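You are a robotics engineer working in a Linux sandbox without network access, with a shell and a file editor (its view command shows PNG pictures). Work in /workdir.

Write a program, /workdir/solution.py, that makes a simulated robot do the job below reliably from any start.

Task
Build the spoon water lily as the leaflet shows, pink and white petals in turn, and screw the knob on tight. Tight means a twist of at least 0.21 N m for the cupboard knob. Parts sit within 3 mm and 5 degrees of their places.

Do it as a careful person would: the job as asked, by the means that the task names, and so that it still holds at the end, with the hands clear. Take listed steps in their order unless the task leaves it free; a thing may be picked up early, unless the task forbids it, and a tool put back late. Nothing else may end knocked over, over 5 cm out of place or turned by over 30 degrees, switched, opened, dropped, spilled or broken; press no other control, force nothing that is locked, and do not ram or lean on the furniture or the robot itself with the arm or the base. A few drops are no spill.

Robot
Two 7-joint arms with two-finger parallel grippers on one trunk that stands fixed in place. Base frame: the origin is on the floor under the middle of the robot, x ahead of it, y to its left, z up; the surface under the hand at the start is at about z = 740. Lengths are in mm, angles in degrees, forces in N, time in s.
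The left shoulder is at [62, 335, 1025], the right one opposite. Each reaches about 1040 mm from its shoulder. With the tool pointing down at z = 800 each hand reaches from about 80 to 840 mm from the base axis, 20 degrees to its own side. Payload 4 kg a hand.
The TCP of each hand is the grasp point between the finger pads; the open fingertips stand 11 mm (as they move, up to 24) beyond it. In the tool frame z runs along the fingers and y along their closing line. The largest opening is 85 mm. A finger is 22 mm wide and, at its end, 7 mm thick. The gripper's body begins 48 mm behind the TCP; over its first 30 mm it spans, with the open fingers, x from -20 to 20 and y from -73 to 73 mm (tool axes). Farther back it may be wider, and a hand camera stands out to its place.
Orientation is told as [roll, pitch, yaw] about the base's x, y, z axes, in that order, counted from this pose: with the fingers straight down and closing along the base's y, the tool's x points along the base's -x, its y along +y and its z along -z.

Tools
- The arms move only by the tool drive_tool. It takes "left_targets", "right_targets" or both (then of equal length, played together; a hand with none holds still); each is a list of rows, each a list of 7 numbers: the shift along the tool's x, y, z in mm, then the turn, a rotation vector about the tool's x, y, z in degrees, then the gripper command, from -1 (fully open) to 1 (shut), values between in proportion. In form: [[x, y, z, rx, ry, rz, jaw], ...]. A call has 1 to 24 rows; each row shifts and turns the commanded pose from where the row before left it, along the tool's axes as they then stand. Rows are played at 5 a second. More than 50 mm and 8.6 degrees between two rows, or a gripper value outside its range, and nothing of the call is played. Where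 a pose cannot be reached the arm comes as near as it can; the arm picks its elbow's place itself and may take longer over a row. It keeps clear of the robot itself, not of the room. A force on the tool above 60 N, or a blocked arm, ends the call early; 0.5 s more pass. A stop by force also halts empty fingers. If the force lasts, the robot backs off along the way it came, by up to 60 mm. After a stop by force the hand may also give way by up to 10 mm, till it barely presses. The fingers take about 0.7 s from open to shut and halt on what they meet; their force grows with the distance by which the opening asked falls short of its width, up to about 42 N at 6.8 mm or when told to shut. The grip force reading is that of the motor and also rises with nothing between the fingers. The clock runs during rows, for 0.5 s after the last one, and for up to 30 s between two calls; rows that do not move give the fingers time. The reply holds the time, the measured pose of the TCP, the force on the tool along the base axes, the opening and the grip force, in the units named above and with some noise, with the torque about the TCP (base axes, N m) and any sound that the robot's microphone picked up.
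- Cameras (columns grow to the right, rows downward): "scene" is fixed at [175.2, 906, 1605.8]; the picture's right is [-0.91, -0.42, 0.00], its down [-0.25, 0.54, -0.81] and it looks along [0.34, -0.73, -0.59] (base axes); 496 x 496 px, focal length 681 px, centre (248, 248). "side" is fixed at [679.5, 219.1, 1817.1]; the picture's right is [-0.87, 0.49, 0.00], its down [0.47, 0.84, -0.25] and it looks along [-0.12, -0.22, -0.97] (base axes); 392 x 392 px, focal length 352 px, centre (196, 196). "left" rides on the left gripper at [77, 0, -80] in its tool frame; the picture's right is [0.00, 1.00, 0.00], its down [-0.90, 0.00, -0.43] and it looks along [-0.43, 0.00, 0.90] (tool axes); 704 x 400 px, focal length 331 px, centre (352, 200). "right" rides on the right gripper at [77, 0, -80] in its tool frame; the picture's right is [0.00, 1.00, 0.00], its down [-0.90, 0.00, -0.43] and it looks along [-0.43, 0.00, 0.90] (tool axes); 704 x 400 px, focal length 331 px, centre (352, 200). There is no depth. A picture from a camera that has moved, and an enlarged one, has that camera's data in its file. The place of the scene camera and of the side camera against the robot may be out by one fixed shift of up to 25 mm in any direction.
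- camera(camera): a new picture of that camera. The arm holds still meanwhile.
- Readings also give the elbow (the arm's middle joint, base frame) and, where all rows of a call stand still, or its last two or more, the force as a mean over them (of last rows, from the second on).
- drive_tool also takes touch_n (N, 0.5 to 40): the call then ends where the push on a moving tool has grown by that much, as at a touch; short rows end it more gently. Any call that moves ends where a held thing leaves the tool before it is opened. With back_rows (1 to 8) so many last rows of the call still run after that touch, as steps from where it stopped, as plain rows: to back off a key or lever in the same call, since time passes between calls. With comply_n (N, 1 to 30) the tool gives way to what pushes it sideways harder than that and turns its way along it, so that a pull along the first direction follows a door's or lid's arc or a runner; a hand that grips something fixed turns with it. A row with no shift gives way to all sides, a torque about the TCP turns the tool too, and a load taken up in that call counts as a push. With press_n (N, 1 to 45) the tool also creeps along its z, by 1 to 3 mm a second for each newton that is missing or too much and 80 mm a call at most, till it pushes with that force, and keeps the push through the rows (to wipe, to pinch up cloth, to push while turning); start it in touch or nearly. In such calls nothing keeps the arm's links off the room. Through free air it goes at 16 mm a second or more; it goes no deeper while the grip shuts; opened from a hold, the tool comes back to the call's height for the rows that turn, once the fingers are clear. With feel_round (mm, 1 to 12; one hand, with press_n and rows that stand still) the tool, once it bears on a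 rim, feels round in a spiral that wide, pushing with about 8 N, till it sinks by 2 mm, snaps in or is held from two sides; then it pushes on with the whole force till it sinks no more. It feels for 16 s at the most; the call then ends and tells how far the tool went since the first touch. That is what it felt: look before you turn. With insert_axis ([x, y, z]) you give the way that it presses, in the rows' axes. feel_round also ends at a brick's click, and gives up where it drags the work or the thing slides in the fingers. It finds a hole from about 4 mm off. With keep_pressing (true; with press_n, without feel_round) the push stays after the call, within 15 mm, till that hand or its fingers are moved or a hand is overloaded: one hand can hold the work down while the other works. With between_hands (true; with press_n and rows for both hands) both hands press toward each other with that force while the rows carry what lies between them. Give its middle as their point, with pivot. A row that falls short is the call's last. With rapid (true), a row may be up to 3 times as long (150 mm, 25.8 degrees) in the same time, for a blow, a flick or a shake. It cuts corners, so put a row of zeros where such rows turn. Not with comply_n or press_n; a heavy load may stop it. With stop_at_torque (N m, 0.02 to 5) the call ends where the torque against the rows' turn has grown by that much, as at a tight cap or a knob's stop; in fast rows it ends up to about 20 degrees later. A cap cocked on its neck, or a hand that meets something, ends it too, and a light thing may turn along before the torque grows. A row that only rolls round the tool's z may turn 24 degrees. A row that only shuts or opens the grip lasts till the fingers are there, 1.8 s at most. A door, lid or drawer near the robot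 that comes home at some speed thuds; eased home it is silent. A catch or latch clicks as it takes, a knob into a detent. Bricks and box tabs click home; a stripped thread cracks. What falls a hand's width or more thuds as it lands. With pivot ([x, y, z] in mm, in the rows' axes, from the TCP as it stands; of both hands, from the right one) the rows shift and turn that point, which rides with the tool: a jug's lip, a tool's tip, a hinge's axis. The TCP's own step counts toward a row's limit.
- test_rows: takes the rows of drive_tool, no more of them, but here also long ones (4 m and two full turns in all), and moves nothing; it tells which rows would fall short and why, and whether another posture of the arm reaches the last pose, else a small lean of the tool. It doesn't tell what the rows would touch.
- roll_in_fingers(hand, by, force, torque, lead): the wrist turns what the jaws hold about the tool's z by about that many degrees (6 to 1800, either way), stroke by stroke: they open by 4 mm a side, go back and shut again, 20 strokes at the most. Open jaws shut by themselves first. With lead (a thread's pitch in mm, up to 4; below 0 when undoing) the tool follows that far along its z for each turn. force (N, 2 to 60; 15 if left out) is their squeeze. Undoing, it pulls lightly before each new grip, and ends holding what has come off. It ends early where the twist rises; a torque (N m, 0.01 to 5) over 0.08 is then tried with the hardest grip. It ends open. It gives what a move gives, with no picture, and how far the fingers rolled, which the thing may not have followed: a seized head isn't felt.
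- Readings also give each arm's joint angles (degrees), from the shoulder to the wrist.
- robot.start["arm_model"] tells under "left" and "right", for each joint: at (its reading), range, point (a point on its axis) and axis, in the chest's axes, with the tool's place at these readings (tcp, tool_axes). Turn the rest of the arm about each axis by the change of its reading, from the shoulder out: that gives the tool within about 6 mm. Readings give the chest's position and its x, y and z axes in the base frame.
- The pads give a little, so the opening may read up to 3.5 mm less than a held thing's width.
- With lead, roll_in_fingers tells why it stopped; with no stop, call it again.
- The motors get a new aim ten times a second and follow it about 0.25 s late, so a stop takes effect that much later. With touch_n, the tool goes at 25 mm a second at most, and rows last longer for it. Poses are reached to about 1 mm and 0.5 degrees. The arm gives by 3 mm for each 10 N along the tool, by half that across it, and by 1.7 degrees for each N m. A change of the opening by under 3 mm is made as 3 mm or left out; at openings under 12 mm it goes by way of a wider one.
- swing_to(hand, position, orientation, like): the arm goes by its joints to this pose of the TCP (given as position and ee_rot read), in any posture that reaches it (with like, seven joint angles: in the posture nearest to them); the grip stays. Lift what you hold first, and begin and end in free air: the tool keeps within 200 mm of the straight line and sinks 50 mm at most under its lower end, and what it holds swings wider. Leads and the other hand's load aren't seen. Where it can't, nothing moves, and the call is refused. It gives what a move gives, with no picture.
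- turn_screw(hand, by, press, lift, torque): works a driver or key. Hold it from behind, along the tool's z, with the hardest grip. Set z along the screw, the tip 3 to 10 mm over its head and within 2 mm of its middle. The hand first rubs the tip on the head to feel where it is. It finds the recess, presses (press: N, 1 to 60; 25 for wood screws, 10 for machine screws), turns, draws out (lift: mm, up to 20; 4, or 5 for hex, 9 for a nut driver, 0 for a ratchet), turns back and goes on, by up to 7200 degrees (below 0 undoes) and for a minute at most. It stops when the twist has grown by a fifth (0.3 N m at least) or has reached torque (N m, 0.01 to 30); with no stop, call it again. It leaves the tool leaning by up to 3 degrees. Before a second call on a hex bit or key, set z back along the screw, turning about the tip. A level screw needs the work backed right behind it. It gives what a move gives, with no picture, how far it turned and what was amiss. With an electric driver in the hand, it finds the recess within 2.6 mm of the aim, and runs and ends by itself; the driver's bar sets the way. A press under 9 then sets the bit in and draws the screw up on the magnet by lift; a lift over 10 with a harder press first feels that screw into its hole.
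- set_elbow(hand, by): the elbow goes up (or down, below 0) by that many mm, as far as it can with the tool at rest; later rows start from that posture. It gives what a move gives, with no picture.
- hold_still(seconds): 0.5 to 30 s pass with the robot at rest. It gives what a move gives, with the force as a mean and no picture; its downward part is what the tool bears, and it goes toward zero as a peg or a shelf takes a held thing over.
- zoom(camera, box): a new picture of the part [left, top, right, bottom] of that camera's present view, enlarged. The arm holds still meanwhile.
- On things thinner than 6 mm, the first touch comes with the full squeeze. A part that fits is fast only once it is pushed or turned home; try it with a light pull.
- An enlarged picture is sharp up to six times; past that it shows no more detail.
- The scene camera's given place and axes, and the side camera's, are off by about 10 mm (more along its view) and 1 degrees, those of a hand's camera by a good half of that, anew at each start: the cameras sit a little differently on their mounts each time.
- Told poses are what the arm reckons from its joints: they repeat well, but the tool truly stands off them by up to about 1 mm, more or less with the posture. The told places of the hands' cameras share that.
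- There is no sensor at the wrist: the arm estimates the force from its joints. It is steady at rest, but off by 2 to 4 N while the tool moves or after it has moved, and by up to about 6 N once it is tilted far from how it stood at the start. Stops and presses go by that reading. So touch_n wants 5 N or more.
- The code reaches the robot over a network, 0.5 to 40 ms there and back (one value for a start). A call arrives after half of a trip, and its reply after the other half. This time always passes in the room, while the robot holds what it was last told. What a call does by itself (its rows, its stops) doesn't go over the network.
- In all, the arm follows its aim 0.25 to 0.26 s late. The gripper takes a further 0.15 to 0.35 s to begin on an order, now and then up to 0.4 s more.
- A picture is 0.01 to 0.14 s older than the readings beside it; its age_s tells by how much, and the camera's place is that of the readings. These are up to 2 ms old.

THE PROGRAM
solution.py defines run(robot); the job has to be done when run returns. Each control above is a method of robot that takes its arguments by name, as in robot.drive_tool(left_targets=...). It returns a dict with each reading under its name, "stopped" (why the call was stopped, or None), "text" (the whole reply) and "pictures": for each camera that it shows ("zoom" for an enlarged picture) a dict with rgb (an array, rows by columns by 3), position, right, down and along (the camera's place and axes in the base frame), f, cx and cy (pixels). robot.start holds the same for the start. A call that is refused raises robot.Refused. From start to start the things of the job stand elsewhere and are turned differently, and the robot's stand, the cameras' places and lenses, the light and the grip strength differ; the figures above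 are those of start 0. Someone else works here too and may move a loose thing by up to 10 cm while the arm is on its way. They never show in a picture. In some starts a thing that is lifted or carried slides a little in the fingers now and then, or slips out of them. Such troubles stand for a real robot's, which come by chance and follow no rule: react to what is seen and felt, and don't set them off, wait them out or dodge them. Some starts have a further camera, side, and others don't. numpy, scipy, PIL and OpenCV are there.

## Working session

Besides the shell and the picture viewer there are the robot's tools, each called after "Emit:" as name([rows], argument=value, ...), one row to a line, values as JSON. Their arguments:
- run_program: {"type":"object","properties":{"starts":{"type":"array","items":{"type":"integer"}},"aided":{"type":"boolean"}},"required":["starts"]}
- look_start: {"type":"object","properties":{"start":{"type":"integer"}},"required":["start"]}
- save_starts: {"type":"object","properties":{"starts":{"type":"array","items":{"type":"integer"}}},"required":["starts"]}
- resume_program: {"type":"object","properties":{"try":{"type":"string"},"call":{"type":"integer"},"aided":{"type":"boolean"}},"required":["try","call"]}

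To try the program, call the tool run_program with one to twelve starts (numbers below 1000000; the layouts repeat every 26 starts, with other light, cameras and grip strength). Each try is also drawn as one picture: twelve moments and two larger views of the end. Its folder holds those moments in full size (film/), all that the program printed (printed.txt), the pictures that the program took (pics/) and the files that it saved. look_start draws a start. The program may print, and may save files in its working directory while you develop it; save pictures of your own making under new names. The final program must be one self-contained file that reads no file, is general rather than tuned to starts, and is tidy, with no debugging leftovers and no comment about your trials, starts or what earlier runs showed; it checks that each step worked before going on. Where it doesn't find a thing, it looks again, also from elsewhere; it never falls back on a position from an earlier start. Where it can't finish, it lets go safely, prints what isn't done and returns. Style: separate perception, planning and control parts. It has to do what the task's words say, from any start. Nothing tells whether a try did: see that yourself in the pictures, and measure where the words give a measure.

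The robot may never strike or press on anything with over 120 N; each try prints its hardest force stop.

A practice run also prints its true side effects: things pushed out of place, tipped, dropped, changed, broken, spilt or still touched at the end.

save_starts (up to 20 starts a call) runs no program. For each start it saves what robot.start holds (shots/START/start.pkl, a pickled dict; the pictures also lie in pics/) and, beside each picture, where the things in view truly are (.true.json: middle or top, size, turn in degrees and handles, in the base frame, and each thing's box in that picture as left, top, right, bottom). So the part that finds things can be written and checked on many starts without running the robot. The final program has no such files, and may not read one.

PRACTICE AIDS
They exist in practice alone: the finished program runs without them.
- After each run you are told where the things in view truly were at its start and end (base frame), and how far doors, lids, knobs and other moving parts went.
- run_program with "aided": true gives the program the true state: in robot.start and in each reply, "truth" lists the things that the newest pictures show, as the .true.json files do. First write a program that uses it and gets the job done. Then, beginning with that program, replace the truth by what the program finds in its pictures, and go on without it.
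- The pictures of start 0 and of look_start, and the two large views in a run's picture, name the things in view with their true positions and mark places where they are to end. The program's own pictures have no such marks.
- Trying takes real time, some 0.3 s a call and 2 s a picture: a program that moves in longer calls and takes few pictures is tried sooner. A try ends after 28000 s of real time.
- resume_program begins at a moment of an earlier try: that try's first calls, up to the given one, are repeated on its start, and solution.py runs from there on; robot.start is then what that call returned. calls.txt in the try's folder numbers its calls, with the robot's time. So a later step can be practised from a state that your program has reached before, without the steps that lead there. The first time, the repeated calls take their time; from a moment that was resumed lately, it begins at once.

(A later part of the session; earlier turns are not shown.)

```bash
cd /workdir; cat src/g_hand.py; sed -n 1,220p src/h_skills.py
```

```text
# ======================================================================================
# Control: one hand's moves, grip and camera
# ======================================================================================

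class Setback(Exception):
    """A step has not worked; the job may go on after a new look."""


class NoWay(Setback):
    """The arm can't get to where it is wanted."""


def expect(condition, otherwise, setback=Setback):
    if not condition:
        raise setback(otherwise)


class Hand:
    """One arm of the robot, as it last reported itself."""

    GIVE = 1.7                  # degrees for each N m

    def __init__(self, robot, name, readings, ground):
        self.robot, self.name, self.readings = robot, name, readings
        self.arm = Arm(robot.start, name, ground)
        self.mount, self.side = CAMERA_MOUNT, np.sign(PARKED[name][1])
        self.jaw = 1 - 2 * min(self.opening / WIDEST, 1)
        self.lens = robot.start["pictures"][name]

    def reading(self, what):
        return self.readings[f"{self.name}_{what}"]

    @property
    def pose(self):
        return pose_from_reading(self.reading("position"), self.reading("ee_rot"))

    @property
    def posture(self):
        return np.array(self.reading("joint angles"))

    @property
    def wrist_roll(self):
        """How far the last joint stands from its middle, counted about the tool's z."""
        return self.posture[6] * np.sign(self.arm.axes[6] @ self.arm.tool[:3, 2])

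    @property
    def opening(self):
        return float(self.reading("width"))

    @property
    def force(self):
        return np.array(self.reading("force"))

    @property
    def downward(self):
        """Straight down, in the tool's axes."""
        return (-self.pose[2, :3]).tolist()

    def call(self, control, **arguments):
        reply = getattr(self.robot, control)(**arguments)
        self.readings.update(reply)
        return reply

    def play(self, rows, **options):
        """Plays rows of six numbers with the present grip; returns why they were stopped, if so."""
        rows = [[*map(float, row), self.jaw] for row in rows]
        for first in range(0, len(rows), 24):
            reply = self.call("drive_tool", **{f"{self.name}_targets": rows[first:first + 24]}, **options)
            if reply["stopped"]:
                return reply["stopped"]
        return None

    def line(self, target, pace=30.0, still=0, **options):
        """Moves the tool straight to a pose, by at most pace mm a row, then rests some rows."""
        way = inverse(self.pose) @ target
        count = int(max(np.linalg.norm(way[:3, 3]) / pace, np.linalg.norm(rotation_vector(way)) / 7)) + 1
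        stations = [blend(np.eye(4), way, k / count) for k in range(count + 1)]
        steps = [inverse(a) @ b for a, b in zip(stations, stations[1:])]
        return self.play([[*step[:3, 3], *rotation_vector(step)] for step in steps] + [[0] * 6] * still, **options)

    def settle(self, target, point=(0, 0, 0), tolerance=0.4):
        """Corrects the tool's pose till a point that rides on it is where the target puts it."""
        for _ in range(5):
            miss = np.linalg.norm(place(self.pose, point) - place(target, point))
            if miss < tolerance and np.linalg.norm(rotation_vector(inverse(self.pose) @ target)) < 0.6:
                break
            self.line(blend(self.pose, target, 1.0 if miss > 2 else 0.75), pace=10, still=2)

    def move(self, target, **options):
        """A straight move that should meet nothing."""
        if np.linalg.norm(target - self.pose) > 0.05:
            stopped = self.line(target, **options)
            expect(not stopped, f"a move was stopped: {stopped}")

    def swing(self, posture, target=None, halvings=3):
        """Goes by the joints to a posture, in shorter swings if need be."""
        target = self.arm.forward(posture[None])[0][0] if target is None else target
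        position, orientation = reading_from_pose(target)
        try:
            stopped = self.call("swing_to", hand=self.name, position=position, orientation=orientation,
                                like=posture.tolist())["stopped"]
            expect(not stopped, f"a swing was stopped: {stopped}")
        except self.robot.Refused as refusal:
            expect(halvings, f"a swing was refused: {refusal}", NoWay)
            self.swing((self.posture + posture) / 2, None, halvings - 1)
            self.swing(posture, target, halvings - 1)

    def rest(self, seconds=0.5):
        self.call("hold_still", seconds=seconds)

    def grip(self, opening):
        jaw = float(np.clip(1 - 2 * opening / WIDEST, -1, 1))
        if jaw != self.jaw:
            self.jaw = jaw
            self.play([[0] * 6])

    def roll(self, **arguments):
        """Turns what is between the fingers stroke by stroke; returns how far, and why that stopped, if so."""
        reply = self.call("roll_in_fingers", hand=self.name, **arguments)
        self.jaw = 1 - 2 * self.opening / WIDEST
        return abs(reply["fingers rolled"]), reply["stopped"]

    def twists(self, step):
        """Rolls the wrist on by steps; after each, yields the torque against it. That is the mean of two rough
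        measures, the arm's own estimate and how far it gives, and has an offset."""
        aim = self.pose
        while True:
            self.play([[0, 0, 0, 0, 0, step]] + [[0] * 6] * 2)
            aim = aim @ turn(Z, step)
            behind = rotation_vector(inverse(self.pose) @ aim)[2]
            yield (behind / self.GIVE - self.pose[:3, 2] @ self.reading("ft_torque")) / 2

    def view_from(self, picture, tool=None):
        return View(picture, self.pose if tool is None else tool, self.mount, fingers_solid(round(self.opening)))

    def look(self, points=None, margin=6.0):
        """A picture of the hand's camera, enlarged on the given points with a margin in mm."""
        self.rest()
        whole = self.view_from(self.lens)
        if points is not None:
            pixels = np.clip(whole.project(points), 0, whole.size)
            span = np.ptp(pixels, axis=0) + 2 * margin * whole.scale_at(np.mean(points, axis=0))
            size = whole.size * max((span / whole.size).max(), 1 / 6)
            if size[0] < 0.9 * whole.size[0]:
                first = np.clip((pixels.min(0) + pixels.max(0) - size) / 2, 0, whole.size - size)
                box = [*first.tolist(), *(first + size).tolist()]
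                return self.view_from(self.robot.zoom(camera=self.name, box=box)["pictures"]["zoom"])
        return self.view_from(self.robot.camera(camera=self.name)["pictures"][self.name])

    def look_sharply(self):
        """The whole picture of the hand's camera, put together from enlarged quarters."""
        self.rest()
        picture = self.robot.camera(camera=self.name)["pictures"][self.name]
        height, width = np.array(picture["rgb"].shape[:2]) // 2
        boxes = [np.array([left, top, left + width, top + height]).tolist() for top in (0, height) for left in (0, width)]
        tiles = [self.robot.zoom(camera=self.name, box=box)["pictures"]["zoom"] for box in boxes]
        return self.view_from(sharpened(picture, tiles))


# ======================================================================================
# Control: getting about and looking round
# ======================================================================================

class Mover:
    """Moves one hand at a time over the table; the other one waits at its side."""

    # for each hand: y of the camera, and y of the middle of its picture
    STATIONS = {"right": ((-390, -465), (-220, -240), (-40, -40)), "left": ((470, 520), (280, 295), (100, 100))}
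    # height, yaw, and the angles aside and up at which a thing shows
    ORBIT = ((245, 90, 0, 0), (245, 80, 28, 12), (420, 0, 0, 15), (245, 0, 28, 12), (245, 0, -28, 12),
             (245, -75, 0, 15))

    def __init__(self, robot):
        readings, self.world = dict(robot.start), World()
        self.hands = {name: Hand(robot, name, readings, self.world.ground) for name in PARKED}
        self.hand = self.hands["left"]
        self.world.ground.glance([hand.view_from(hand.lens) for hand in self.hands.values()])
        self.planner = Planner(self.world, {name: hand.arm for name, hand in self.hands.items()})

    def router(self):
        body = hand_points(round(self.hand.opening), True)
        if self.world.held:
            body = np.vstack([body, self.world.held.points])
        return Router(self.hand.arm, body, self.planner.heights())

    def rise(self):
        """Lifts the hand to cruising height."""
        top = self.router().overhead([self.hand.pose])
        self.hand.move(top[0] if top else raised(self.hand.pose, 60))

    def travel(self, *path):
        """Brings the hand to cruising height over the beginning of a path."""
        self.rise()
        router = self.router()
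        top = router.overhead(path)
        postures = top and router.swings(self.hand.posture, top[1])
        expect(postures, "the arm finds no way there", NoWay)
        for posture in postures[:-1]:
            self.hand.swing(posture)
        self.hand.swing(postures[-1], top[0])

    def lower(self, tool):
        self.hand.move(tool, pace=10, touch_n=14)

    def go_to_best(self, tools, costs=0.0):
        """Goes to the best of some poses in the free air; returns whether it reaches any."""
        for tool in itertools.islice(self.router().ranked(tools, self.hand.posture, costs), 4):
            with contextlib.suppress(NoWay):
                self.travel(tool)
                return True
        return False

    def park(self):
        side = PARKED[self.hand.name]
        if np.linalg.norm((side - self.hand.pose[:3, 3])[:2]) > 10 or self.hand.pose[2, 3] < side[2] - 10:
            options = list(itertools.product((0, 50, 100), (90 * self.hand.side, 180)))
            tools = [shift(side + higher * Z) @ turn(Z, yaw) @ TOOL_DOWN for higher, yaw in options]
            expect(self.go_to_best(tools, np.array(options)[:, 0] / 100), "the hand can't be parked")

    def use(self, name):
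        if name != self.hand.name:
            self.park()
            self.hand = self.hands[name]

    def station_view(self, y, middle):
        camera = camera_pose([520, y, TABLE + 410], [600, middle, TABLE], self.hand.side * Y)
        self.travel(camera @ inverse(CAMERA_MOUNT))
        return self.hand.look_sharply()

    def calibrate(self):
        """Measures where the camera sits on the hand, by looking at one thing with the wrist turned many ways."""
        def awkwardness(thing):
            return (np.linalg.norm(thing.centre[:2] - [540, 200 * self.hand.side]) / 800 - thing.score
                    + sum(same_place(thing, other) for other in tried) + (tilt_of(thing.pose) > 90))

        tried = []
        for station in self.STATIONS[self.hand.name][1:] * 2:
            view = self.station_view(*station)
            found = [thing for thing, _ in sightings(view, ["pink spoon", "teaspoon", "large hub", "small hub"], [])]
            if found:
                tried.append(min(found, key=awkwardness))
                if self.calibrate_on(tried[-1]):
                    return
        raise Setback(f"the {self.hand.name} camera could not be calibrated")

    def calibrate_on(self, thing):
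        hand, marks, miss = self.hand, [], np.inf
        for height, yaw, aside, up in self.ORBIT:
            if self.go_to_best([looking_down(thing.centre, height, hand.side * yaw - 90, hand.side * aside, up)]):
                view = hand.look(thing.points, 25)
                guesses = [shift(offset) @ thing.pose for offset in corners((-10, 0, 10), (-10, 0, 10), [0])]
                fit = best_fit(thing.solid, guesses, [view], [8, 8, 8, 2, 2, 4], (3, 1.5, 0.8, 0.4, 0.3))
                if fit.score > FOUND:
                    seen = inverse(view.camera) @ fit.pose
                    marks.append((view.tool, place(seen, centre_of(thing.kind))))
                    hand.mount, miss = fit_mount(marks)
                    thing.pose = view.tool @ hand.mount @ seen
        if len(marks) < len(self.ORBIT) - 1 or miss > 0.7:
            hand.mount = CAMERA_MOUNT
        return hand.mount is not CAMERA_MOUNT

    def survey(self):
        views = []
        for name, stations in self.STATIONS.items():
            self.use(name)
            self.rise()
            self.hand.grip(WIDEST)
            if self.hand.mount is CAMERA_MOUNT:
                self.calibrate()
            views += [self.station_view(*station) for station in stations]
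        self.world.survey(views)

    def view_over(self, point, height=290.0, side=None):
        """A sharp view of a point from about straight above, or from a side; None if there is none."""
        self.rise()
        if not self.world.held:
            self.hand.grip(WIDEST)
        inward = unit((self.hand.arm.shoulder - point) * [1, 1, 0])
        top = point + height * Z + (0 if side is None else place(turn(Z, side), 0.45 * height * X))
        options = list(itertools.product((0, 60, 120, 200), range(0, 360, 45)))
        tools = [camera_pose(top + back * inward, point, turn(Z, yaw)[:3, 0]) @ turn(X, -10) @ inverse(CAMERA_MOUNT)
                 for back, yaw in options]
        return self.hand.look_sharply() if self.go_to_best(tools, np.array(options)[:, 0] / 200) else None

    def look_over(self, point, height=290.0, sides=(90, -90)):
        """Brings what is known of a place up to date, with the hand on its side of the table."""
        if not self.world.held and point[1] * self.hand.side < -150:
            self.use("left" if point[1] > 0 else "right")
        views = [self.view_over(point, height, side) for side in sides]
        if any(views):
            self.world.review([view for view in views if view])

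    def load(self):
        """The held thing as something that may stand before the lens."""
        held = self.world.held
        return [(held.solid, self.hand.pose @ held.pose)] if held else []

    def find_lily(self):
        for side in (None, 180, 90, -90):
            view = self.view_over(self.world.crown.centre, 330, side)
            if view and self.world.follow_lily([view], self.load()):
                return
        raise Setback("the lily is nowhere to be seen")


# ======================================================================================
# Control: taking parts, building them in and putting them down
# ======================================================================================

class Handler(Mover):
    HOVER, NEAR = 35.0, 13.0
    TIGHT = 0.21                # N m

    def __init__(self, robot):
        super().__init__(robot)
        self.grasp = None
        self.firm = False       # whether the present hold is good for building the thing in
        self.gripped = None     # how the held thing sat in the fingers when it last slid or was taken
        self.aim = None         # the tool's pose for the grasp or the seat at hand
        self.lost_at = None     # where a thing was last known to be
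        self.twist = 0.0        # what the knob has been tightened with

    def obstacles(self, *without):
        """All that may hide something from the camera at present."""
        return as_obstacles(self.world.others(*without)) + ([] if self.world.held in without else self.load())

    def lose(self, thing, why):
        self.lost_at = thing.centre
        self.world.forget(thing)
        raise Setback(f"the {thing.kind} {why}")

    def reach_for(self, pick):
        """Brings the fingertips to just before a thing."""
        self.use(pick.hand)
        hand, world, thing, grasp = self.hand, self.world, pick.thing, pick.grasp
        planned, self.aim = self.planner.pick_cost(hand.name, thing, grasp), thing.pose @ grasp.tool
        self.rise()
        hand.grip(grasp.opening)
        self.travel(raised(thing.pose @ grasp.tool, self.HOVER), thing.pose @ grasp.tool)
        self.lost_at = thing.centre
        world.review([hand.look()])
        expect(thing in world.things, f"the {thing.kind} is no longer where it was")
        if thing in world.lily:
            self.lower(raised(thing.pose @ grasp.tool, self.HOVER))
            self.measure_base(world.crown, [hand.look(world.crown.points, 10)], 3.0)
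        else:
            self.close_in(thing, grasp)
        expect(self.planner.pick_cost(hand.name, thing, grasp) < max(planned + 1, Planner.DETOUR),
               f"there is less room round the {thing.kind} than it seemed")
        hand.settle(grasp.backed(thing.pose @ grasp.tool, 8), fingertip(grasp.width) * Z)

    def seize(self, pick):
        self.reach_for(pick)
        hand, thing, grasp = self.hand, pick.thing, pick.grasp
        hand.line(thing.pose @ grasp.tool, pace=2, still=1, touch_n=7)
        if np.linalg.norm((hand.pose - thing.pose @ grasp.tool)[:3, 3]) > 2.5:
            self.lose(thing, "can't be reached: the fingers met something")
        hand.grip(0)
        if not -6 < hand.opening - grasp.width < 2.5 or hand.opening < 1.5:
            hand.grip(grasp.opening)
            hand.move(grasp.backed(hand.pose, self.NEAR))
            self.lose(thing, "is not between the fingers as it should be")
        self.world.forget(thing)

    def take(self, pick):
        self.seize(pick)
        self.grasp, self.firm, self.gripped = pick.grasp, pick.grasp.firm, inverse(self.hand.pose) @ pick.thing.pose
        self.world.held, self.lost_at = Thing(pick.thing.kind, self.gripped), None
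        self.hand.move(raised(self.hand.pose, self.HOVER), pace=15)
        self.aim = None
        self.check_hold()

    def drag(self, pick):
        """Moves the lily or a rack just over the table."""
        self.seize(pick)
        hand, world, start = self.hand, self.world, self.hand.pose
        if not hand.line(raised(start, 4), pace=2):
```

```bash
cd /workdir; sed -n 220,480p src/h_skills.py; cat src/i_job.py
```

```text
        if not hand.line(raised(start, 4), pace=2):
            hand.line(shift(pick.pull) @ raised(start, 4), pace=3, still=1, touch_n=15)
        pull = (hand.pose - start)[:3, 3] * [1, 1, 0]
        hand.line(shift(pull) @ start, pace=2, still=2)
        hand.grip(pick.grasp.opening)
        world.moved[pick.thing.kind] += pull
        if pick.thing in world.lily:
            world.move_lily(pick.thing, shift(pull) @ pick.thing.pose)
        else:
            world.loose.append(Thing(pick.thing.kind, shift(pull) @ pick.thing.pose))
        hand.move(raised(hand.pose, 2 * self.HOVER), pace=10)
        self.aim = self.lost_at = None
        self.look_over(pick.thing.centre, 330.0)

    def push(self, pick):
        """Pushes a spoon over the table with the shut fingers."""
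        self.reach_for(pick)
        hand, thing = self.hand, pick.thing
        hand.move(thing.pose @ pick.grasp.tool, pace=2, still=1, touch_n=7)
        self.world.forget(thing)
        hand.line(shift(pick.pull) @ thing.pose @ pick.grasp.tool, pace=4, touch_n=9)
        hand.line(shift(-5 * unit(pick.pull)) @ hand.pose, pace=5, touch_n=9)
        self.planner.failures[hand.name].append(self.aim)
        self.aim, self.lost_at = None, thing.centre + pick.pull
        hand.move(raised(hand.pose, self.HOVER), pace=10)

    def close_in(self, thing, grasp):
        """Comes down to just before a thing, measuring it on the way."""
        self.lower(raised(grasp.backed(thing.pose @ grasp.tool, self.NEAR), self.HOVER - self.NEAR))
        views = [self.hand.look(thing.points, 10)]
        seen = refit_lying(thing, views[0], views, (2, 1, 0.5, 0.3), self.world.others(thing))
        if seen.score < FOUND:
            self.lose(thing, "is no longer where it was")
        if not grasp.width:
            otherwise = np.linalg.norm(seen.centre - thing.centre) > 6
            pose = shift((seen.centre - thing.centre) * [1, 1, 0]) @ thing.pose
        elif "spoon" in thing.kind:
            otherwise, pose = gap_between(thing, seen.pose) > 8, seen.pose
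        else:
            otherwise = angle_between(seen.pose[:3, 2], thing.pose[:3, 2]) > 12
            pose = shift(seen.centre - thing.centre) @ thing.pose
        thing.pose = seen.pose if otherwise else pose
        expect(not otherwise, f"the {thing.kind} lies otherwise than it seemed")
        self.lower(grasp.backed(thing.pose @ grasp.tool, self.NEAR))
        if grasp.width:
            views, others = views + [self.hand.look(thing.points)], self.obstacles(thing)
            if fit_solid(thing.solid, pose, views[1:], lying_slack(thing, 1), (1, 0.5), others).score < 0.35:
                self.lose(thing, "is no longer where it was")
            thing.pose = fit_solid(thing.solid, pose, views, lying_slack(thing, 1.5), (1.5, 0.7, 0.4, 0.3), others).pose

    def check_hold(self):
        """Measures how the held thing sits in the fingers. If it has slid and little of it shows,
        the hold is no longer trusted."""
        hand, held = self.hand, self.world.held
        views, others = [hand.look(place(hand.pose, held.points), 8)], self.obstacles(held)
        expect(self.is_holding(), f"the {held.kind} has slipped out")
        slack, blurs = [1, 1, 1, 3, 3, 3] if "spoon" in held.kind else [2, 2, 2, 3, 4, 3], (2, 1, 0.5, 0.3)
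        fit = fit_solid(held.solid, hand.pose @ self.gripped, views, slack, blurs, others)
        if fit.score < 0.6:
            tips = shift(0, 0, fingertip(self.grasp.width) - 3)
            guesses = [hand.pose @ shift(x, 0, z) @ tips @ turn(Y, angle) @ inverse(tips) @ self.gripped
                       for x, z, angle in itertools.product((-5, 0, 5), (-5, 0, 5), range(-24, 25, 12))]
            other = best_fit(held.solid, guesses, views, [2, 2, 2, 3, 4, 3], blurs, others)
            fit = other if other.score > fit.score + 0.15 and other.count > 0.75 * fit.count else fit
        held.pose = inverse(hand.pose) @ fit.pose
        slid = gap_between(held, self.gripped)
        if fit.score < 0.45 or (slid > 5 and fit.count < 60):
            self.firm = False
        elif slid > 2.5 and fit.count >= 60:
            self.gripped = held.pose

    def is_holding(self):
        return self.hand.opening > max(self.grasp.width - 7, 1.0)

    def tool_for(self, seat, height=0.0):
        return raised(seat.pose, height) @ inverse(self.world.held.pose)

    def height_over(self, seat):
        return (self.hand.pose @ self.world.held.pose - seat.pose)[2, 3]

    def choose_seat(self, seats):
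        return self.planner.best_seat(self.hand.name, self.world.held, self.grasp.width, seats)

    def let_go(self, rise):
        """Opens the fingers and backs away; returns the thing at the place where it was left."""
        hand, thing = self.hand, Thing(self.world.held.kind, self.hand.pose @ self.world.held.pose)
        hand.grip(max(self.grasp.width + 6, 14))
        self.world.held, self.lost_at = None, thing.centre
        hand.move(self.grasp.backed(hand.pose, self.NEAR), pace=5)
        hand.move(raised(hand.pose, rise - self.NEAR), pace=15)
        return thing

    def put_down(self, wanted):
        """Lays the held thing on a free spot, so that it can be taken anew for a wanted seat."""
        kind = self.world.held.kind
        choices = (seats + [Seat(raised(seat.pose, 7), seat.rise, cost=seat.cost + 4) for seat in seats]
                   for seats in self.planner.resting_seats(kind, wanted))
        seat = next(filter(None, map(self.choose_seat, choices)), None)
        expect(seat, f"there is no place to put the {kind} down")
        self.travel(self.tool_for(seat, seat.rise), self.tool_for(seat))
        self.lower(self.tool_for(seat, seat.rise))
        self.check_hold()
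        if not self.hand.line(self.tool_for(seat, 10), pace=5, touch_n=10):
            self.hand.line(self.tool_for(seat, 0.3), pace=2, still=1, touch_n=6)
        self.let_go(self.HOVER)

    def peek(self, seat):
        """Looks past the held thing at the place where it is to go in."""
        hand, base, router = self.hand, seat.base, self.router()
        top = router.overhead([self.tool_for(seat, seat.rise), self.tool_for(seat)])
        expect(top, "the arm finds no way to the lily")
        mouth = place(seat.pose, ring(5, seat.entry, 8))
        body = place(base.pose, base.solid.pieces[0].points[::3]) + 3 * Z
        offsets = np.vstack([np.zeros(3), *(ring(radius, 0, 8) for radius in (30, 55, 80))])
        costs = []
        for offset in offsets:
            view = hand.view_from(hand.lens, shift(offset) @ top[0])
            others = [(self.world.held.solid, view.tool @ self.world.held.pose)]
            costs.append(np.linalg.norm(offset) / 150 - 2 * view.shows(body, others, 3).mean()
                         - 2 * view.shows(mouth, others + as_obstacles(self.world.built("large hub", "small hub")), -0.5).mean())
        expect(self.go_to_best([shift(offset) @ top[0] for offset in offsets], np.array(costs)),
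               "the arm finds no way to the lily")
        view = hand.look(base.points, 10)
        self.measure_base(base, [view], 3.0)

    def measure_base(self, base, views, doubt):
        slack = doubt * np.array([1, 1, 0.3, 0.05, 0.05, 1.5])
        fit = fit_solid(base.solid, base.pose, views, slack, (doubt, 1, 0.5, 0.3), self.obstacles(base))
        if fit.score < 0.45:
            self.find_lily()
            raise Setback(f"the {base.kind} is not where it was")
        self.world.move_lily(base, fit.pose)

    def seat_now(self, slots):
        """The best seat for the held part, rather in one of these slots."""
        seats = seats_for(self.world.held.kind, self.world)
        for seat in seats:
            seat.cost = 0.0 if seat.slot in slots else 3.0
        return self.choose_seat(seats)

    def build_in(self, wanted):
        """Puts the held part into the lily; returns whether it can be brought there as it is held."""
        slots = [seat.slot for seat in wanted]
        seat = self.seat_now(slots)
        if seat:
            self.peek(seat)
            self.check_hold()
            seat = self.seat_now([seat.slot])
        if not seat or not self.firm or (self.world.held.kind == "knob" and not self.holds_squarely()):
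            return False
        self.aim = self.tool_for(seat)
        self.approach(seat)
        seat = self.insert(seat)
        if self.world.held.kind == "knob":
            self.screw_on()
        else:
            thing = self.let_go(self.HOVER)
            expect(self.confirm(thing.kind, [seat], [self.hand.look(thing.points)]),
                   f"the {thing.kind} does not sit in its place")
        self.aim = self.lost_at = None
        return True

    def holds_squarely(self):
        """Whether the held part's axis is that of the tool."""
        pose = self.world.held.pose
        return abs(pose[0, 3]) < 1.5 and abs(pose[0, 2]) < np.sin(np.radians(4))

    def approach(self, seat):
        hover = self.tool_for(seat, seat.rise)
        top = self.router().overhead([hover, self.tool_for(seat)])
        expect(top, "the arm finds no way to the lily")
        if np.linalg.norm(rotation_vector(inverse(self.hand.pose) @ top[0])) < 15:
            self.hand.move(top[0], pace=20)
        else:
            self.travel(hover, self.tool_for(seat))
        self.lower(hover)

    def insert(self, seat):
        """Brings the held part down into its seat; returns that seat as last measured."""
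        hand, held, base = self.hand, self.world.held, seat.base
        for attempt in range(3):
            self.check_hold()
            expect(self.firm, f"the {held.kind} has slid in the fingers")
            if seat.slot is not None:
                self.measure_base(base, [hand.look(base.points)], 1.0)
                seat = slot_seat(base, seat.slot)
            hand.move(self.tool_for(seat, seat.entry + 3), pace=10, touch_n=10)
            hand.settle(self.tool_for(seat, seat.entry + 3), held.pose[:3, 3])
            hand.line(self.tool_for(seat, -4), pace=3, touch_n=7)
            expect(self.is_holding(), f"the {held.kind} has slipped out")
            if attempt and self.height_over(seat) > 1.5:
                hand.play([[0] * 6] * 5, press_n=8, feel_round=3, insert_axis=hand.downward)
            if self.height_over(seat) < 1.5:
                return seat
            hand.move(raised(hand.pose, seat.rise - self.height_over(seat)), pace=8)
        self.firm = False
        raise Setback(f"the {held.kind} does not go in")

    def confirm(self, kind, seats, views):
        """Checks that a part sits in one of these seats, if need be from other sides as well."""
        enough = 0.68 if "spoon" in kind else FOUND
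        for side in (None, 90, -90, 180):
            if views:
                fits = [fit_solid(SHAPES[kind], seat.pose, views[-2:], [1.5, 1.5, 1.5, 2, 3, 3], (2, 1, 0.5, 0.3),
                                  self.obstacles()) for seat in seats]
                fit, seat = max(zip(fits, seats), key=lambda pair: pair[0].score)
                off = inverse(seat.pose) @ fit.pose
                level = tilt_of(off) < (6 if "spoon" in kind else 12)
                if fit.score > enough and np.linalg.norm(off[:3, 3]) < 3 and level and kind != "knob":
                    pose = fit.pose if "spoon" in kind else seat.pose @ turn(Z, heading(off[:, 0]))
                    self.world.lily.append(Thing(kind, pose))
                    return True
            if side != 180:
                views = views + list(filter(None, [self.view_over(Thing(kind, seats[0].pose).centre, 220, side)]))
        if views and fit.score > enough:
            self.world.loose.append(Thing(kind, fit.pose))
        return False

    def screw_on(self):
        """Turns the knob down its thread and tightens it. The hand is set square anew after every two turns."""
        hand, square, turns, twists = self.hand, self.hand.pose, 0.0, [0.0]
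        while max(twists) < self.TIGHT + 0.03 and len(twists) < 5 and turns < 24:
            angle, stopped = hand.roll(by=720, force=15, torque=0.3, lead=KNOB_LEAD)
            turns += angle / 360
            self.square_up(raised(square, -min(turns * KNOB_LEAD, KNOB_TRAVEL)))
            if stopped or turns * KNOB_LEAD > KNOB_TRAVEL + 3:
                twists.append(self.tighten())
        self.twist = max(twists)
        self.world.lily.append(self.let_go(self.HOVER))

    def square_up(self, square):
        """Brings the open hand back onto the axis of a pose, with room for the wrist to turn on."""
        self.hand.grip(self.grasp.opening)
        for share in (0.0, 0.5, 1.0):
            turned = self.hand.pose @ turn(Z, share * (-35 - self.hand.wrist_roll))
            self.hand.move(square @ turn(Z, heading((inverse(square) @ turned)[:, 0])), touch_n=12)

    def tighten(self):
        """Turns the knob on with the hardest grip, by one of its lobes at the most; returns the greatest twist,
        taken as a mean over some steps and set against that of the same steps in the free air."""
        twists, means = self.hand.twists(2.0), []
        free = np.mean(list(itertools.islice(twists, 10)))
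        self.hand.grip(0)
        expect(self.is_holding(), "the knob has come off")
        borne = list(itertools.islice(twists, 7))
        while len(borne) < 24 and max(means, default=0) < self.TIGHT + 0.07:
            borne.append(next(twists))
            means.append(np.mean(borne[-8:]) - free)
        self.hand.grip(self.grasp.opening)
        return max(means)


# ======================================================================================
# The job
# ======================================================================================

class GiveUp(Exception):
    """The job can't be finished."""


class Job(Handler):
    """The leaflet's steps in their order."""

    PATIENCE = 14               # moves and tries for one part
    VANTAGES = [np.array([x, y, TABLE]) for y in (-450, -150, 150, 450) for x in (400, 720)]

    def lacking(self, kinds):
        return [kind for kind in kinds if len(self.world.built(kind)) < LOOKS[kind].count]

    def next_kinds(self):
        return next(filter(None, map(self.lacking, STEPS)), [])

    def do(self):
        while self.next_kinds():
            self.persist(self.advance)
        if self.twist < self.TIGHT:
            raise GiveUp("the knob does not get tight")

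    def persist(self, step):
        """Repeats a step till it tells that it has worked."""
        for _ in range(self.PATIENCE):
            try:
                if step():
                    return
            except Setback as setback:
                print(f"Trying again: {setback}.")
                self.recover()
        raise GiveUp("a step keeps failing")

    def recover(self):
        self.hand.rest(1.0)
        if self.aim is not None:
            self.planner.failures[self.hand.name].append(self.aim)
            self.aim = None
        if self.world.held and not self.is_holding():
            self.lost_at = place(self.hand.pose, self.world.held.centre) * [1, 1, 0] + (TABLE + 10) * Z
            self.world.held = None

    def advance(self):
        """One move toward the next part's being built in; returns whether it is."""
        world, kinds, built = self.world, self.next_kinds(), len(self.world.lily)
        if world.held:
            return self.deliver(seats_for(world.held.kind, world) if world.held.kind in kinds else [])
        self.find(kinds)
        if kinds == ["stand"]:
            world.lily = world.lying("stand")
            world.forget(world.crown)
        if len(world.lily) > built:
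            return True
        pick = self.choose_pick(kinds)
        if pick.pull is not None:
            (self.drag if pick.grasp.width else self.push)(pick)
            return False
        self.take(pick)
        self.firm &= pick.direct
        return self.deliver(pick.seats)

    def deliver(self, wanted):
        """Builds the held part in, or else puts it down at a better place."""
        if wanted and self.firm and self.build_in(wanted):
            return True
        self.put_down(wanted)
        return False

    def choose_pick(self, kinds):
        pick = ((self.lacking(SPOONS) and self.planner.stand_pick())
                or (self.world.built("large hub") and self.planner.clearing_pick())
                or self.planner.next_pick(kinds, self.hand.name))
        if not pick:
            self.lose(self.world.lying(*kinds)[0], "can't be taken as it seems to lie")
        return pick

    def find(self, kinds):
        """Looks for what has been lost, and makes sure that all parts of these kinds are known."""
        def lacks(some):
            return sorted(set(some) & set(self.world.missing()))

        if self.world.ground.edges is None:
            self.survey()
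        if self.lost_at is not None:
            if self.world.lily and np.linalg.norm((self.lost_at - self.world.crown.centre)[:2]) < 100:
                for kind in lacks(kinds):
                    self.confirm(kind, seats_for(kind, self.world), [])
            for point in [self.lost_at, *(self.lost_at + ring(130, 0, 4))]:
                if lacks(PARTS):
                    self.look_over(point)
            self.lost_at = None
        for point in self.world.ground.unknown_places()[:4] + self.VANTAGES:
            if lacks(kinds):
                self.look_over(point, 340.0)
        if lacks(kinds):
            self.world.vanished.clear()
            self.survey()
        if lacks(kinds):
            raise GiveUp(f"a {lacks(kinds)[0]} is nowhere to be seen")

    def withdraw(self):
        """Puts down what the hand holds, and clears the table; returns whether that is done."""
        if self.world.held:
            self.put_down([])
        self.park()
        return True


def run(robot):
    job = Job(robot)
    try:
        job.do()
        print(f"The lily is built, and its knob is tightened with about {job.twist:.2f} N m.")
    except GiveUp as reason:
        print(f"Stopped: {reason}. Not built in: {', '.join(job.lacking(PARTS)) or 'nothing'}.")
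    try:
        job.persist(job.withdraw)
    except GiveUp:
        print("The hand could not be brought to its side.")
```

```bash
cd /workdir; cat st.py dev.py u5.py y3.py y5.py hooks.py ed.py build.py; cat tb.py ex19.py
```

```text
from dev import *
def state(f):
    S=pickle.load(open(f,'rb')); w=World(); w.fixed,w.loose,w.lily=([Thing(*t) for t in S[k]] for k in('fixed','loose','lily')); w.ground.heights=S['H'].astype(np.float32); w.ground.edges=S['E']
    if S['E'] is not None: w.ground.walls=S['E'][S['E'][:,2]<-450]
    return w,Planner(w,{h:Arm(S['start'],h,w.ground) for h in('left','right')}),S
def pd(p): return f"{p[:3,3].round(1)} yaw{heading(p[:,0]):.1f} tilt{tilt_of(p):.1f}"
import glob,pickle
from mont import mont
exec(''.join(open(f).read() for f in sorted(glob.glob('/workdir/src/*.py'))))
np.set_printoptions(precision=2,suppress=True,linewidth=170)
def draw(view,solid,pose,col=(0,255,0),img=None,sp=1.0):
    img=view.rgb[:,:,::-1].copy() if img is None else img
    l,d,o,t=solid.visible_edges(place(inverse(pose),view.eye),sp); P=place(pose,l)
    for u in view.project(P[view.shows(P)]): cv2.circle(img,(int(u[0]*16),int(u[1]*16)),8,col,-1,cv2.LINE_AA,4)
    return img
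def start(s): return pickle.load(open(f'/workdir/shots/{s}/start.pkl','rb'))
from sv import *
import json,sys
from PIL import Image
from st import state
def pic(f):
    j=json.load(open(f[:-4]+'.json')); j['rgb']=np.array(Image.open(f).convert('RGB')); return j
def run_views(d,nums,mounts):
    V=[]
    for n,h in nums:
        p=pic(f'{d}/pics/{n:03d}_{h}.png'); t=[pic(f'{d}/pics/{n+k:03d}_zoom.png') for k in range(1,5)]
        cam=frame(np.array([p['right'],p['down'],p['along']]).T,p['position']); u,_,vt=np.linalg.svd(cam[:3,:3]); cam[:3,:3]=u@vt
        V.append((sharpened(p,t),cam@inverse(CAMERA_MOUNT),mounts[h]))
    return V
if __name__=='__main__':
    w,_,S=state('runs/038_start38/state_0132.pkl')
    pickle.dump(run_views('runs/038_start38',[(60,'right'),(67,'right'),(75,'right'),(138,'left'),(145,'left'),(153,'left')],S['mounts']),open('v/views38.pkl','wb'))
    for v in views(38):
        for t,_ in sightings(v,['disc','knob'],[]):
            inside = ring(1, 0, 16) * [*LOOKS[t.kind].outline, 0] * 0.3 + centre_of(t.kind)
            print(t.kind,t.centre.round(),round(t.score,2),np.median(v.tones(place(t.pose, inside)[None])[0], axis=0) - v.table_tones)
from u5 import *
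import re,os
def view_at(d,n,mount,opening):
    f=[x for x in glob.glob(f'{d}/pics/{n:03d}_*.png')][0]; p=pic(f)
    cam=frame(np.array([p['right'],p['down'],p['along']]).T,p['position']); u,_,vt=np.linalg.svd(cam[:3,:3]); cam[:3,:3]=u@vt
    return View(p,cam@inverse(CAMERA_MOUNT),mount,fingers_solid(opening))
if __name__=='__main__':
  for d in sys.argv[1:]:
    L=open(d+'/log.txt').read().split('\n'); nums=sorted(int(os.path.basename(f).split('_')[0]) for f in glob.glob(d+'/pics/*.png'))
    for i,l in enumerate(L):
        m=re.match(r'\[(\d+) \d+s\] TAKE (\w+) (disc|knob|large hub|small hub) \[(.*?)\].* w(\d+) ',l)
        if not m: continue
        c=[x for x in L[i+1:i+4] if 'close_in d=' in x]
        if not c: continue
        n=int(c[0][1:].split()[0]); w,_,S=state(f'{d}/state_{int(m[1]):04d}.pkl'); t,=w.lying(m[3])
        k=None
        for x in nums:
            f=glob.glob(f'{d}/pics/{x:03d}_zoom.json')
            if not f or x<n*0.9 or x<200: continue
            j=json.load(open(f[0])); r=t.middle-j['position']; z=r@j['along']
            if 100<z<215 and abs(r@j['right']/z*j['f']+j['cx']-352)<120 and abs(r@j['down']/z*j['f']+j['cy']-200)<90 and abs(j['f']/z)>1.5 and j['f']!=0 and not os.path.exists(f'{d}/pics/{x-1:03d}_zoom.json'): k=x; break
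        if k is None: continue
        v=view_at(d,k,S['mounts'][m[2]],int(m[5])+12); t0=time.time()
        b=(2,1,.5,.3); up=fit_lying(t.kind,lying_poses(t.kind,v,t.centre,heading(t.pose[:,0]))+[t.pose],[v],b,w.others(t),t)
        o=fit_lying(t.kind,toppled_poses(t.kind,v,up.centre),[v],b,w.others(t))
        print(d[-2:],k,t.kind,'up %.2f toppled %.2f tilt %.0f h %.1f'%(up.score,o.score,tilt_of(o.pose),height_over_table(o.kind,o.pose)),'%.1fs'%(time.time()-t0),'<<<<' if o.score>up.score-0.02 else '',flush=True)
from y3 import *
def nums(d): return sorted(int(os.path.basename(f).split('_')[0]) for f in glob.glob(d+'/pics/*_zoom.png'))
def cases(d):
    L=open(d+'/log.txt').read().split('\n'); N=nums(d)
    for i,l in enumerate(L):
        m=re.match(r'\[(\d+) \d+s\] TAKE (\w+) (disc|knob|large hub|small hub) \[(.*?)\].* w(\d+) ',l)
        if not m: continue
        w,_,S=state(f'{d}/state_{int(m[1]):04d}.pkl'); t,=w.lying(m[3]); c=[x for x in L[i+1:i+5] if 'close_in' in x]
        if not c: continue
        n=int(c[0][1:].split()[0]); tm=float(c[0].split()[1][:-2]); P=[]
        for x in N:
            if not n<x<n*1.05+75: continue
            j=json.load(open(f'{d}/pics/{x:03d}_zoom.json')); r=t.middle-j['position']; z=r@j['along']
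            if 100<z<215 and abs(r@j['right']/z*j['f']+j['cx']-352)<60 and abs(r@j['down']/z*j['f']+j['cy']-200)<50 and abs(j['f']/z)>1.5 and not os.path.exists(f'{d}/pics/{x-1:03d}_zoom.json'): P.append(x)
        if P: yield w,t,view_at(d,P[0],S['mounts'][m[2]],int(m[5])+12),P[0]
for d in sys.argv[1:]:
    for w,t,v,k in cases(d):
        b=(2,1,.5,.3); up=fit_lying(t.kind,lying_poses(t.kind,v,t.centre,heading(t.pose[:,0]))+[t.pose]*(tilt_of(t.pose)<20),[v],b,w.others(t))
        o=fit_lying(t.kind,toppled_poses(t.kind,v,up.centre),[v],b,w.others(t)); top=o.score>FOUND and o.evidence>1.15*up.evidence
        print(t.kind,d[5:8],d[-2:],k,'was %3.0f'%tilt_of(t.pose),'up %.2f/%.0f top %.2f/%.0f t%.0f h%.0f'%(up.score,up.evidence,o.score,o.evidence,tilt_of(o.pose),height_over_table(o.kind,o.pose)),'TOP' if top else '','<<<<' if top!=(tilt_of(t.pose)>20) else '',flush=True)
import pickle,time,os,traceback,builtins,zlib,base64
_S=pickle.loads(zlib.decompress(base64.b64decode(_RESUME))) if _RESUME else None
np.set_printoptions(precision=2,suppress=True,linewidth=200)
_STOP=10**9
_LOG=open('log.txt','w'); _T={'calls':_S['calls'] if _S else 0,'job':None,'n':0,'fit':None}
def _log(*a):
    j=_T['job']; builtins.print(f"[{_T['calls']} {j.hand.readings['time_s'] if j else 0:.0f}s]",*a,file=_LOG,flush=True)
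def print(*a): _log('PRINT',*a); builtins.print(f"[{_T['calls']}]",*[str(x)[:110] for x in a])
def _pd(p): return f"{p[:3,3].round(1)} yaw{heading(p[:,0]):.1f} tilt{tilt_of(p):.1f}"
class _Robot:
    def __init__(s,r):
        s._r=r; s.start=dict(r.start); s.Refused=r.Refused
        if _S: s.start.update(arm_model=_S['start']['arm_model'],pictures={n:{**p,'rgb':np.zeros((400,704,3),np.uint8)} for n,p in _S['start']['pictures'].items()}); s.start={**_S['start'],**s.start}; s.start.update(r.hold_still(seconds=0.5) if 'left_position' not in r.start else {}) 
        _T['start']={**{k:v for k,v in s.start.items() if k not in('pictures','truth')},'pictures':{n:{a:b for a,b in p.items() if a!='rgb'} for n,p in s.start['pictures'].items() if n in('left','right')}}
    def __getattr__(s,n):
        def f(**k):
            try: r=getattr(s._r,n)(**k)
            except s.Refused as e:
                h=_T['job'].hand; _log('   REFUSED',n,e,'from',h.posture,h.pose[:3,3],{a:np.array(b) for a,b in k.items() if a in('like','position','orientation')},'other',[(o.posture,o.pose[:3,3]) for o in _T['job'].hands.values() if o is not h]); raise
            _T['calls']+=1
            hp=r.get('hardest press of base, trunk or arm so far',_T.get('hp'))
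            if hp!=_T.get('hp'):
                _T['hp']=hp; print('PRESS',hp,n); _log('   PRESS',hp,n,{a:np.array(b) for a,b in k.items() if a in('like','position','orientation')},'before',_T.get('last'),'now',[(r.get(h+'_joint angles'),r.get(h+'_position'),r.get(h+'_elbow')) for h in('left','right')])
            _T['last']=[(r.get(h+'_joint angles'),r.get(h+'_position')) for h in('left','right')]
            if _T['calls']>_STOP: raise SystemExit
            if r.get('stopped') or 'sound' in str(list(r)) or n=='roll_in_fingers' or 'feel_round' in k:
                h=_T['job'].hand.name; _log('   call',n,{a:b for a,b in k.items() if a in('touch_n','press_n','feel_round','stop_at_torque')},'stopped:',str(r.get('stopped')).replace('the force on the tool changed by as much as was asked','touch').split('; the commanded')[0],{a:b for a,b in r.items() if not a.startswith(('left','right','chest')) and not a.startswith(('stopped','hardest')) and a not in('text','pictures','time_s','truth')},r.get(h+'_position'),r.get(h+'_force'),r.get(h+'_width'),r.get(h+'_ft_torque'))
            return r
        return f
def _draw(view,solid,pose,tag):
    img=view.rgb[:,:,::-1].copy(); l,d,o,t=solid.visible_edges(place(inverse(pose),view.eye),1.5); P=place(pose,l)
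    for u in view.project(P[view.shows(P)]): cv2.circle(img,(int(u[0]*16),int(u[1]*16)),10,(0,255,0),-1,cv2.LINE_AA,4)
    os.makedirs('fit',exist_ok=True); cv2.imwrite(f"fit_{_T['calls']:04d}_{tag}.jpg",img,[1,80])
_fs,_bf=fit_solid,best_fit
def fit_solid(solid,pose,views,*a,**k):
    f=_fs(solid,pose,views,*a,**k); _T['fit']=(solid,views[-1],f); return f
def best_fit(solid,poses,views,*a,**k):
    f=_bf(solid,poses,views,*a,**k); _T['fit']=(solid,views[-1],f); return f
def _wrap(cls,name,before=None,after=None,pic=False):
    old=getattr(cls,name)
    def f(s,*a,**k):
        b=before(s,*a,**k) if before else None; t=time.process_time()
        try: r=old(s,*a,**k)
        except Setback:
            if pic and _T['fit']: so,v,ft=_T['fit']; _draw(v,so,ft.pose,name+'_FAIL'); _log('  ',name,'FAIL score %.2f n%d'%(ft.score,ft.count),_pd(ft.pose))
            raise
        sc=''
        if pic: so,v,ft=_T['fit']; sc='score %.2f n%d'%(ft.score,ft.count); _draw(v,so,ft.pose,name)
        if after: _log('  ',name,after(s,b,r,*a,**k),sc,'cpu%.0f'%(time.process_time()-t) if time.process_time()-t>3 else '')
        return r
    setattr(cls,name,f)
def _dd(a,b): d=inverse(a)@b; return f"d={d[:3,3]} r={rotation_vector(d).round(1)}"
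def _gd(g,T): u=-g.tool[:3,2]; return 'pitch%.0f roll%.0f w%.0f lean%.0f'%(np.degrees(np.arctan2(u[0],u[2])),np.degrees(np.arcsin(u[1])),g.width,angle_between(T[:3,2],-Z))
def _state(j):
    w=j.world; pickle.dump({'fixed':[(t.kind,t.pose,t.score) for t in w.fixed],'loose':[(t.kind,t.pose,t.score) for t in w.loose],'lily':[(t.kind,t.pose,t.score) for t in w.lily],'H':w.ground.heights.astype(np.int16),'E':w.ground.edges,'mounts':{n:h.mount for n,h in j.hands.items()},'hand':j.hand.name,'start':_T['start']},open(f"state_{_T['calls']:04d}.pkl",'wb'))
_wrap(Job,'reach_for',lambda s,p:(_log('TAKE',p.hand,p.thing.kind,_pd(p.thing.pose),_gd(p.grasp,p.thing.pose@p.grasp.tool),'direct' if p.direct else 'DRAG' if p.pull is not None else 'RELAY' if p.seats else 'CLEAR','slot',p.seats[0].slot if p.seats else None,'cost %.1f'%p.cost),_state(s)))
_wrap(Job,'take',None,lambda s,b,r,p:f'width {s.hand.opening}')
_wrap(Job,'drag',None,lambda s,b,r,p:f'pull {p.pull} moved {dict(s.world.moved)}')
_wrap(Job,'lose',lambda s,t,why:_log('   LOSE',t.kind,_pd(t.pose),'opening',s.hand.opening))
_wrap(Job,'let_go',lambda s,r:s.hand.pose@s.world.held.pose,lambda s,b,r,*a:_pd(b))
_wrap(Job,'recover',lambda s:(_state(s),_log('   at',s.hand.name,s.hand.posture.round(),s.hand.pose[:3,3].round(),'open',s.hand.opening)))
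_rv=World.review
def _review(w,views):
    old=list(w.loose); P={t:t.pose for t in old}; _rv(w,views)
    ch=[f'-{t.kind} {_pd(t.pose)}' for t in old if t not in w.loose]+[f'+{t.kind} {_pd(t.pose)} s{t.score:.2f}' for t in w.loose if t not in old]+[f'~{t.kind} {_dd(P[t],t.pose)}' for t in w.loose if t in old and t.pose is not P[t]]
    if ch and len(views)<6: _log('   review','; '.join(ch))
World.review=_review
_wrap(Job,'close_in',lambda s,t,g:t.pose,lambda s,b,r,t,g:_dd(b,t.pose),True)
_wrap(Job,'check_hold',lambda s:(s.world.held.pose,s.firm),lambda s,b,r:_dd(b[0],s.world.held.pose)+(' UNFIRM' if b[1] and not s.firm else ''),True)
_wrap(Job,'measure_base',lambda s,t,*a:t.pose,lambda s,b,r,t,*a:_dd(b,t.pose),True)
_wrap(Job,'insert',None,lambda s,b,r,seat:'slot %s lean %.0f '%(r.slot,angle_between(s.hand.pose[:3,2],-Z))+_dd(r.pose,s.hand.pose@s.world.held.pose)+f' F={s.hand.force}')
def _cf(s,b,r,kind,seats,views):
    if r: t=s.world.lily[-1]; return _dd(min(seats,key=lambda q:np.linalg.norm(q.pose-t.pose)).pose,_T['fit'][2].pose if len(seats)==1 else t.pose)
    return 'FAIL '+kind+' '+_pd(_T['fit'][2].pose)
_wrap(Job,'confirm',None,_cf,True)
_wrap(Job,'push',None,lambda s,b,r,p:f'pull {p.pull}')
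_wrap(Job,'calibrate_on',None,lambda s,b,r,t:f'{t.kind} {_pd(t.pose)} {r} {_dd(CAMERA_MOUNT,s.hand.mount)} miss {_T.get("miss")}')
_fm=fit_mount
def fit_mount(m): r=_fm(m); _T['miss']=(len(m),round(r[1],2)); return r
_wrap(Job,'survey',None,lambda s,b,r:f'missing {s.world.missing()}')
_wrap(Job,'look_over',None,lambda s,b,r,p,*a:f'{p.round()} {s.world.missing()}')
_wrap(Job,'tighten',lambda s:s.hand.pose,lambda s,b,r:f'{r:.3f} {_dd(b,s.hand.pose)}')
_wrap(Job,'find_lily',lambda s:s.world.crown.pose,lambda s,b,r:_dd(b,s.world.crown.pose),True)
_init=Job.__init__
def _i(s,r):
    _init(s,r); _T['job']=s
    if _S:
        w=s.world; w.fixed,w.loose,w.lily=([Thing(*t) for t in _S[k]] for k in('fixed','loose','lily')); w.ground.heights=_S['H'].astype(np.float32); w.ground.edges=_S['E']; w.ground.walls=_S['E'][_S['E'][:,2]<-450]
        for n,h in s.hands.items(): h.mount=_S['mounts'][n]
        s.hand=s.hands[_S['hand']]
Job.__init__=_i
_run=run
def run(robot):
    try: _run(_Robot(robot))
    except Exception: _log(traceback.format_exc()); raise
    finally: _state(_T['job']); _log('END cpu %.0f'%time.process_time())
def edit(p,*pairs):
    p='/workdir/src/'+p; s=open(p).read()
    for a,b in pairs:
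        if isinstance(a,tuple): i=s.index(a[0]); j=s.index(a[1],i) if a[1] else len(s); s=s[:i]+b+s[j:]
        else: assert s.count(a)==1,(p,a,s.count(a)); s=s.replace(a,b)
    open(p,'w').write(s)
import sys,glob,pickle,base64,zlib,re
src=''.join(open(f).read() for f in sorted(glob.glob('/workdir/src/*.py')))
extra=''
st=[a for a in sys.argv[1:] if a.endswith('.pkl')]
if len(sys.argv)>1:
    blob=None
    if st:
        S=pickle.load(open(st[0],'rb')); S['calls']=int(re.findall(r'state_(\d+)',st[0])[0])
        blob=base64.b64encode(zlib.compress(pickle.dumps(S))).decode()
    extra=f'\n\n_RESUME={blob!r}\n'
open('/workdir/solution.py','w').write(src+extra+''.join('\n\n'+open(f).read() for f in sys.argv[1:] if f.endswith('.py')))
compile(open('/workdir/solution.py').read(),'s','exec')
STEPS=(["stand"],["tin"],["large hub"],["small hub"],["disc"],["knob"])
_sf=seats_for
def seats_for(kind,world):
    if kind!='small hub': return _sf(kind,world)
    stand,=world.built('stand'); entry=ROD_TOP-STACK[kind]
    return [Seat(shift(stand.pose[:3,3]+STACK[kind]*Z)@turn(Z,a),entry+12,entry,stand) for a in range(0,360,30)]
Planner.clearing_pick=lambda s:None
_TOP={'large hub':(120,130),'small hub':(105,115),'disc':(115,128),'knob':(100,120)}
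_mode=[None]
_rs=Planner.resting_seats
def _resting(s,kind,wanted,moved=None):
    if _mode[0]!=kind:
        yield from _rs(s,kind,wanted,moved); return
    tips=[turn(Y,p)@turn(Z,a) for p in _TOP[kind] for a in range(0,360,45 if kind=='knob' else 30)]
    R=s.rests(kind,tips,firm_grasps(kind),[],moved)
    for r in R: r.cost=0.0
    yield R
Planner.resting_seats=_resting
_cp=Job.choose_pick; _done=set()
def _choose(s,kinds):
    k=kinds[0]; _mode[0]=None
    if k in _TOP and k not in _done:
        _done.add(k); _mode[0]=k; t,=s.world.lying(k); P=s.planner
        picks=P.relays(t,P.pick_costs(t,grasps_of(k),P.heights(t)),[])
        if picks: _log('TOPPLE',k); return min(picks,key=lambda p:p.cost)
        _mode[0]=None
    return _cp(s,kinds)
Job.choose_pick=_choose
```

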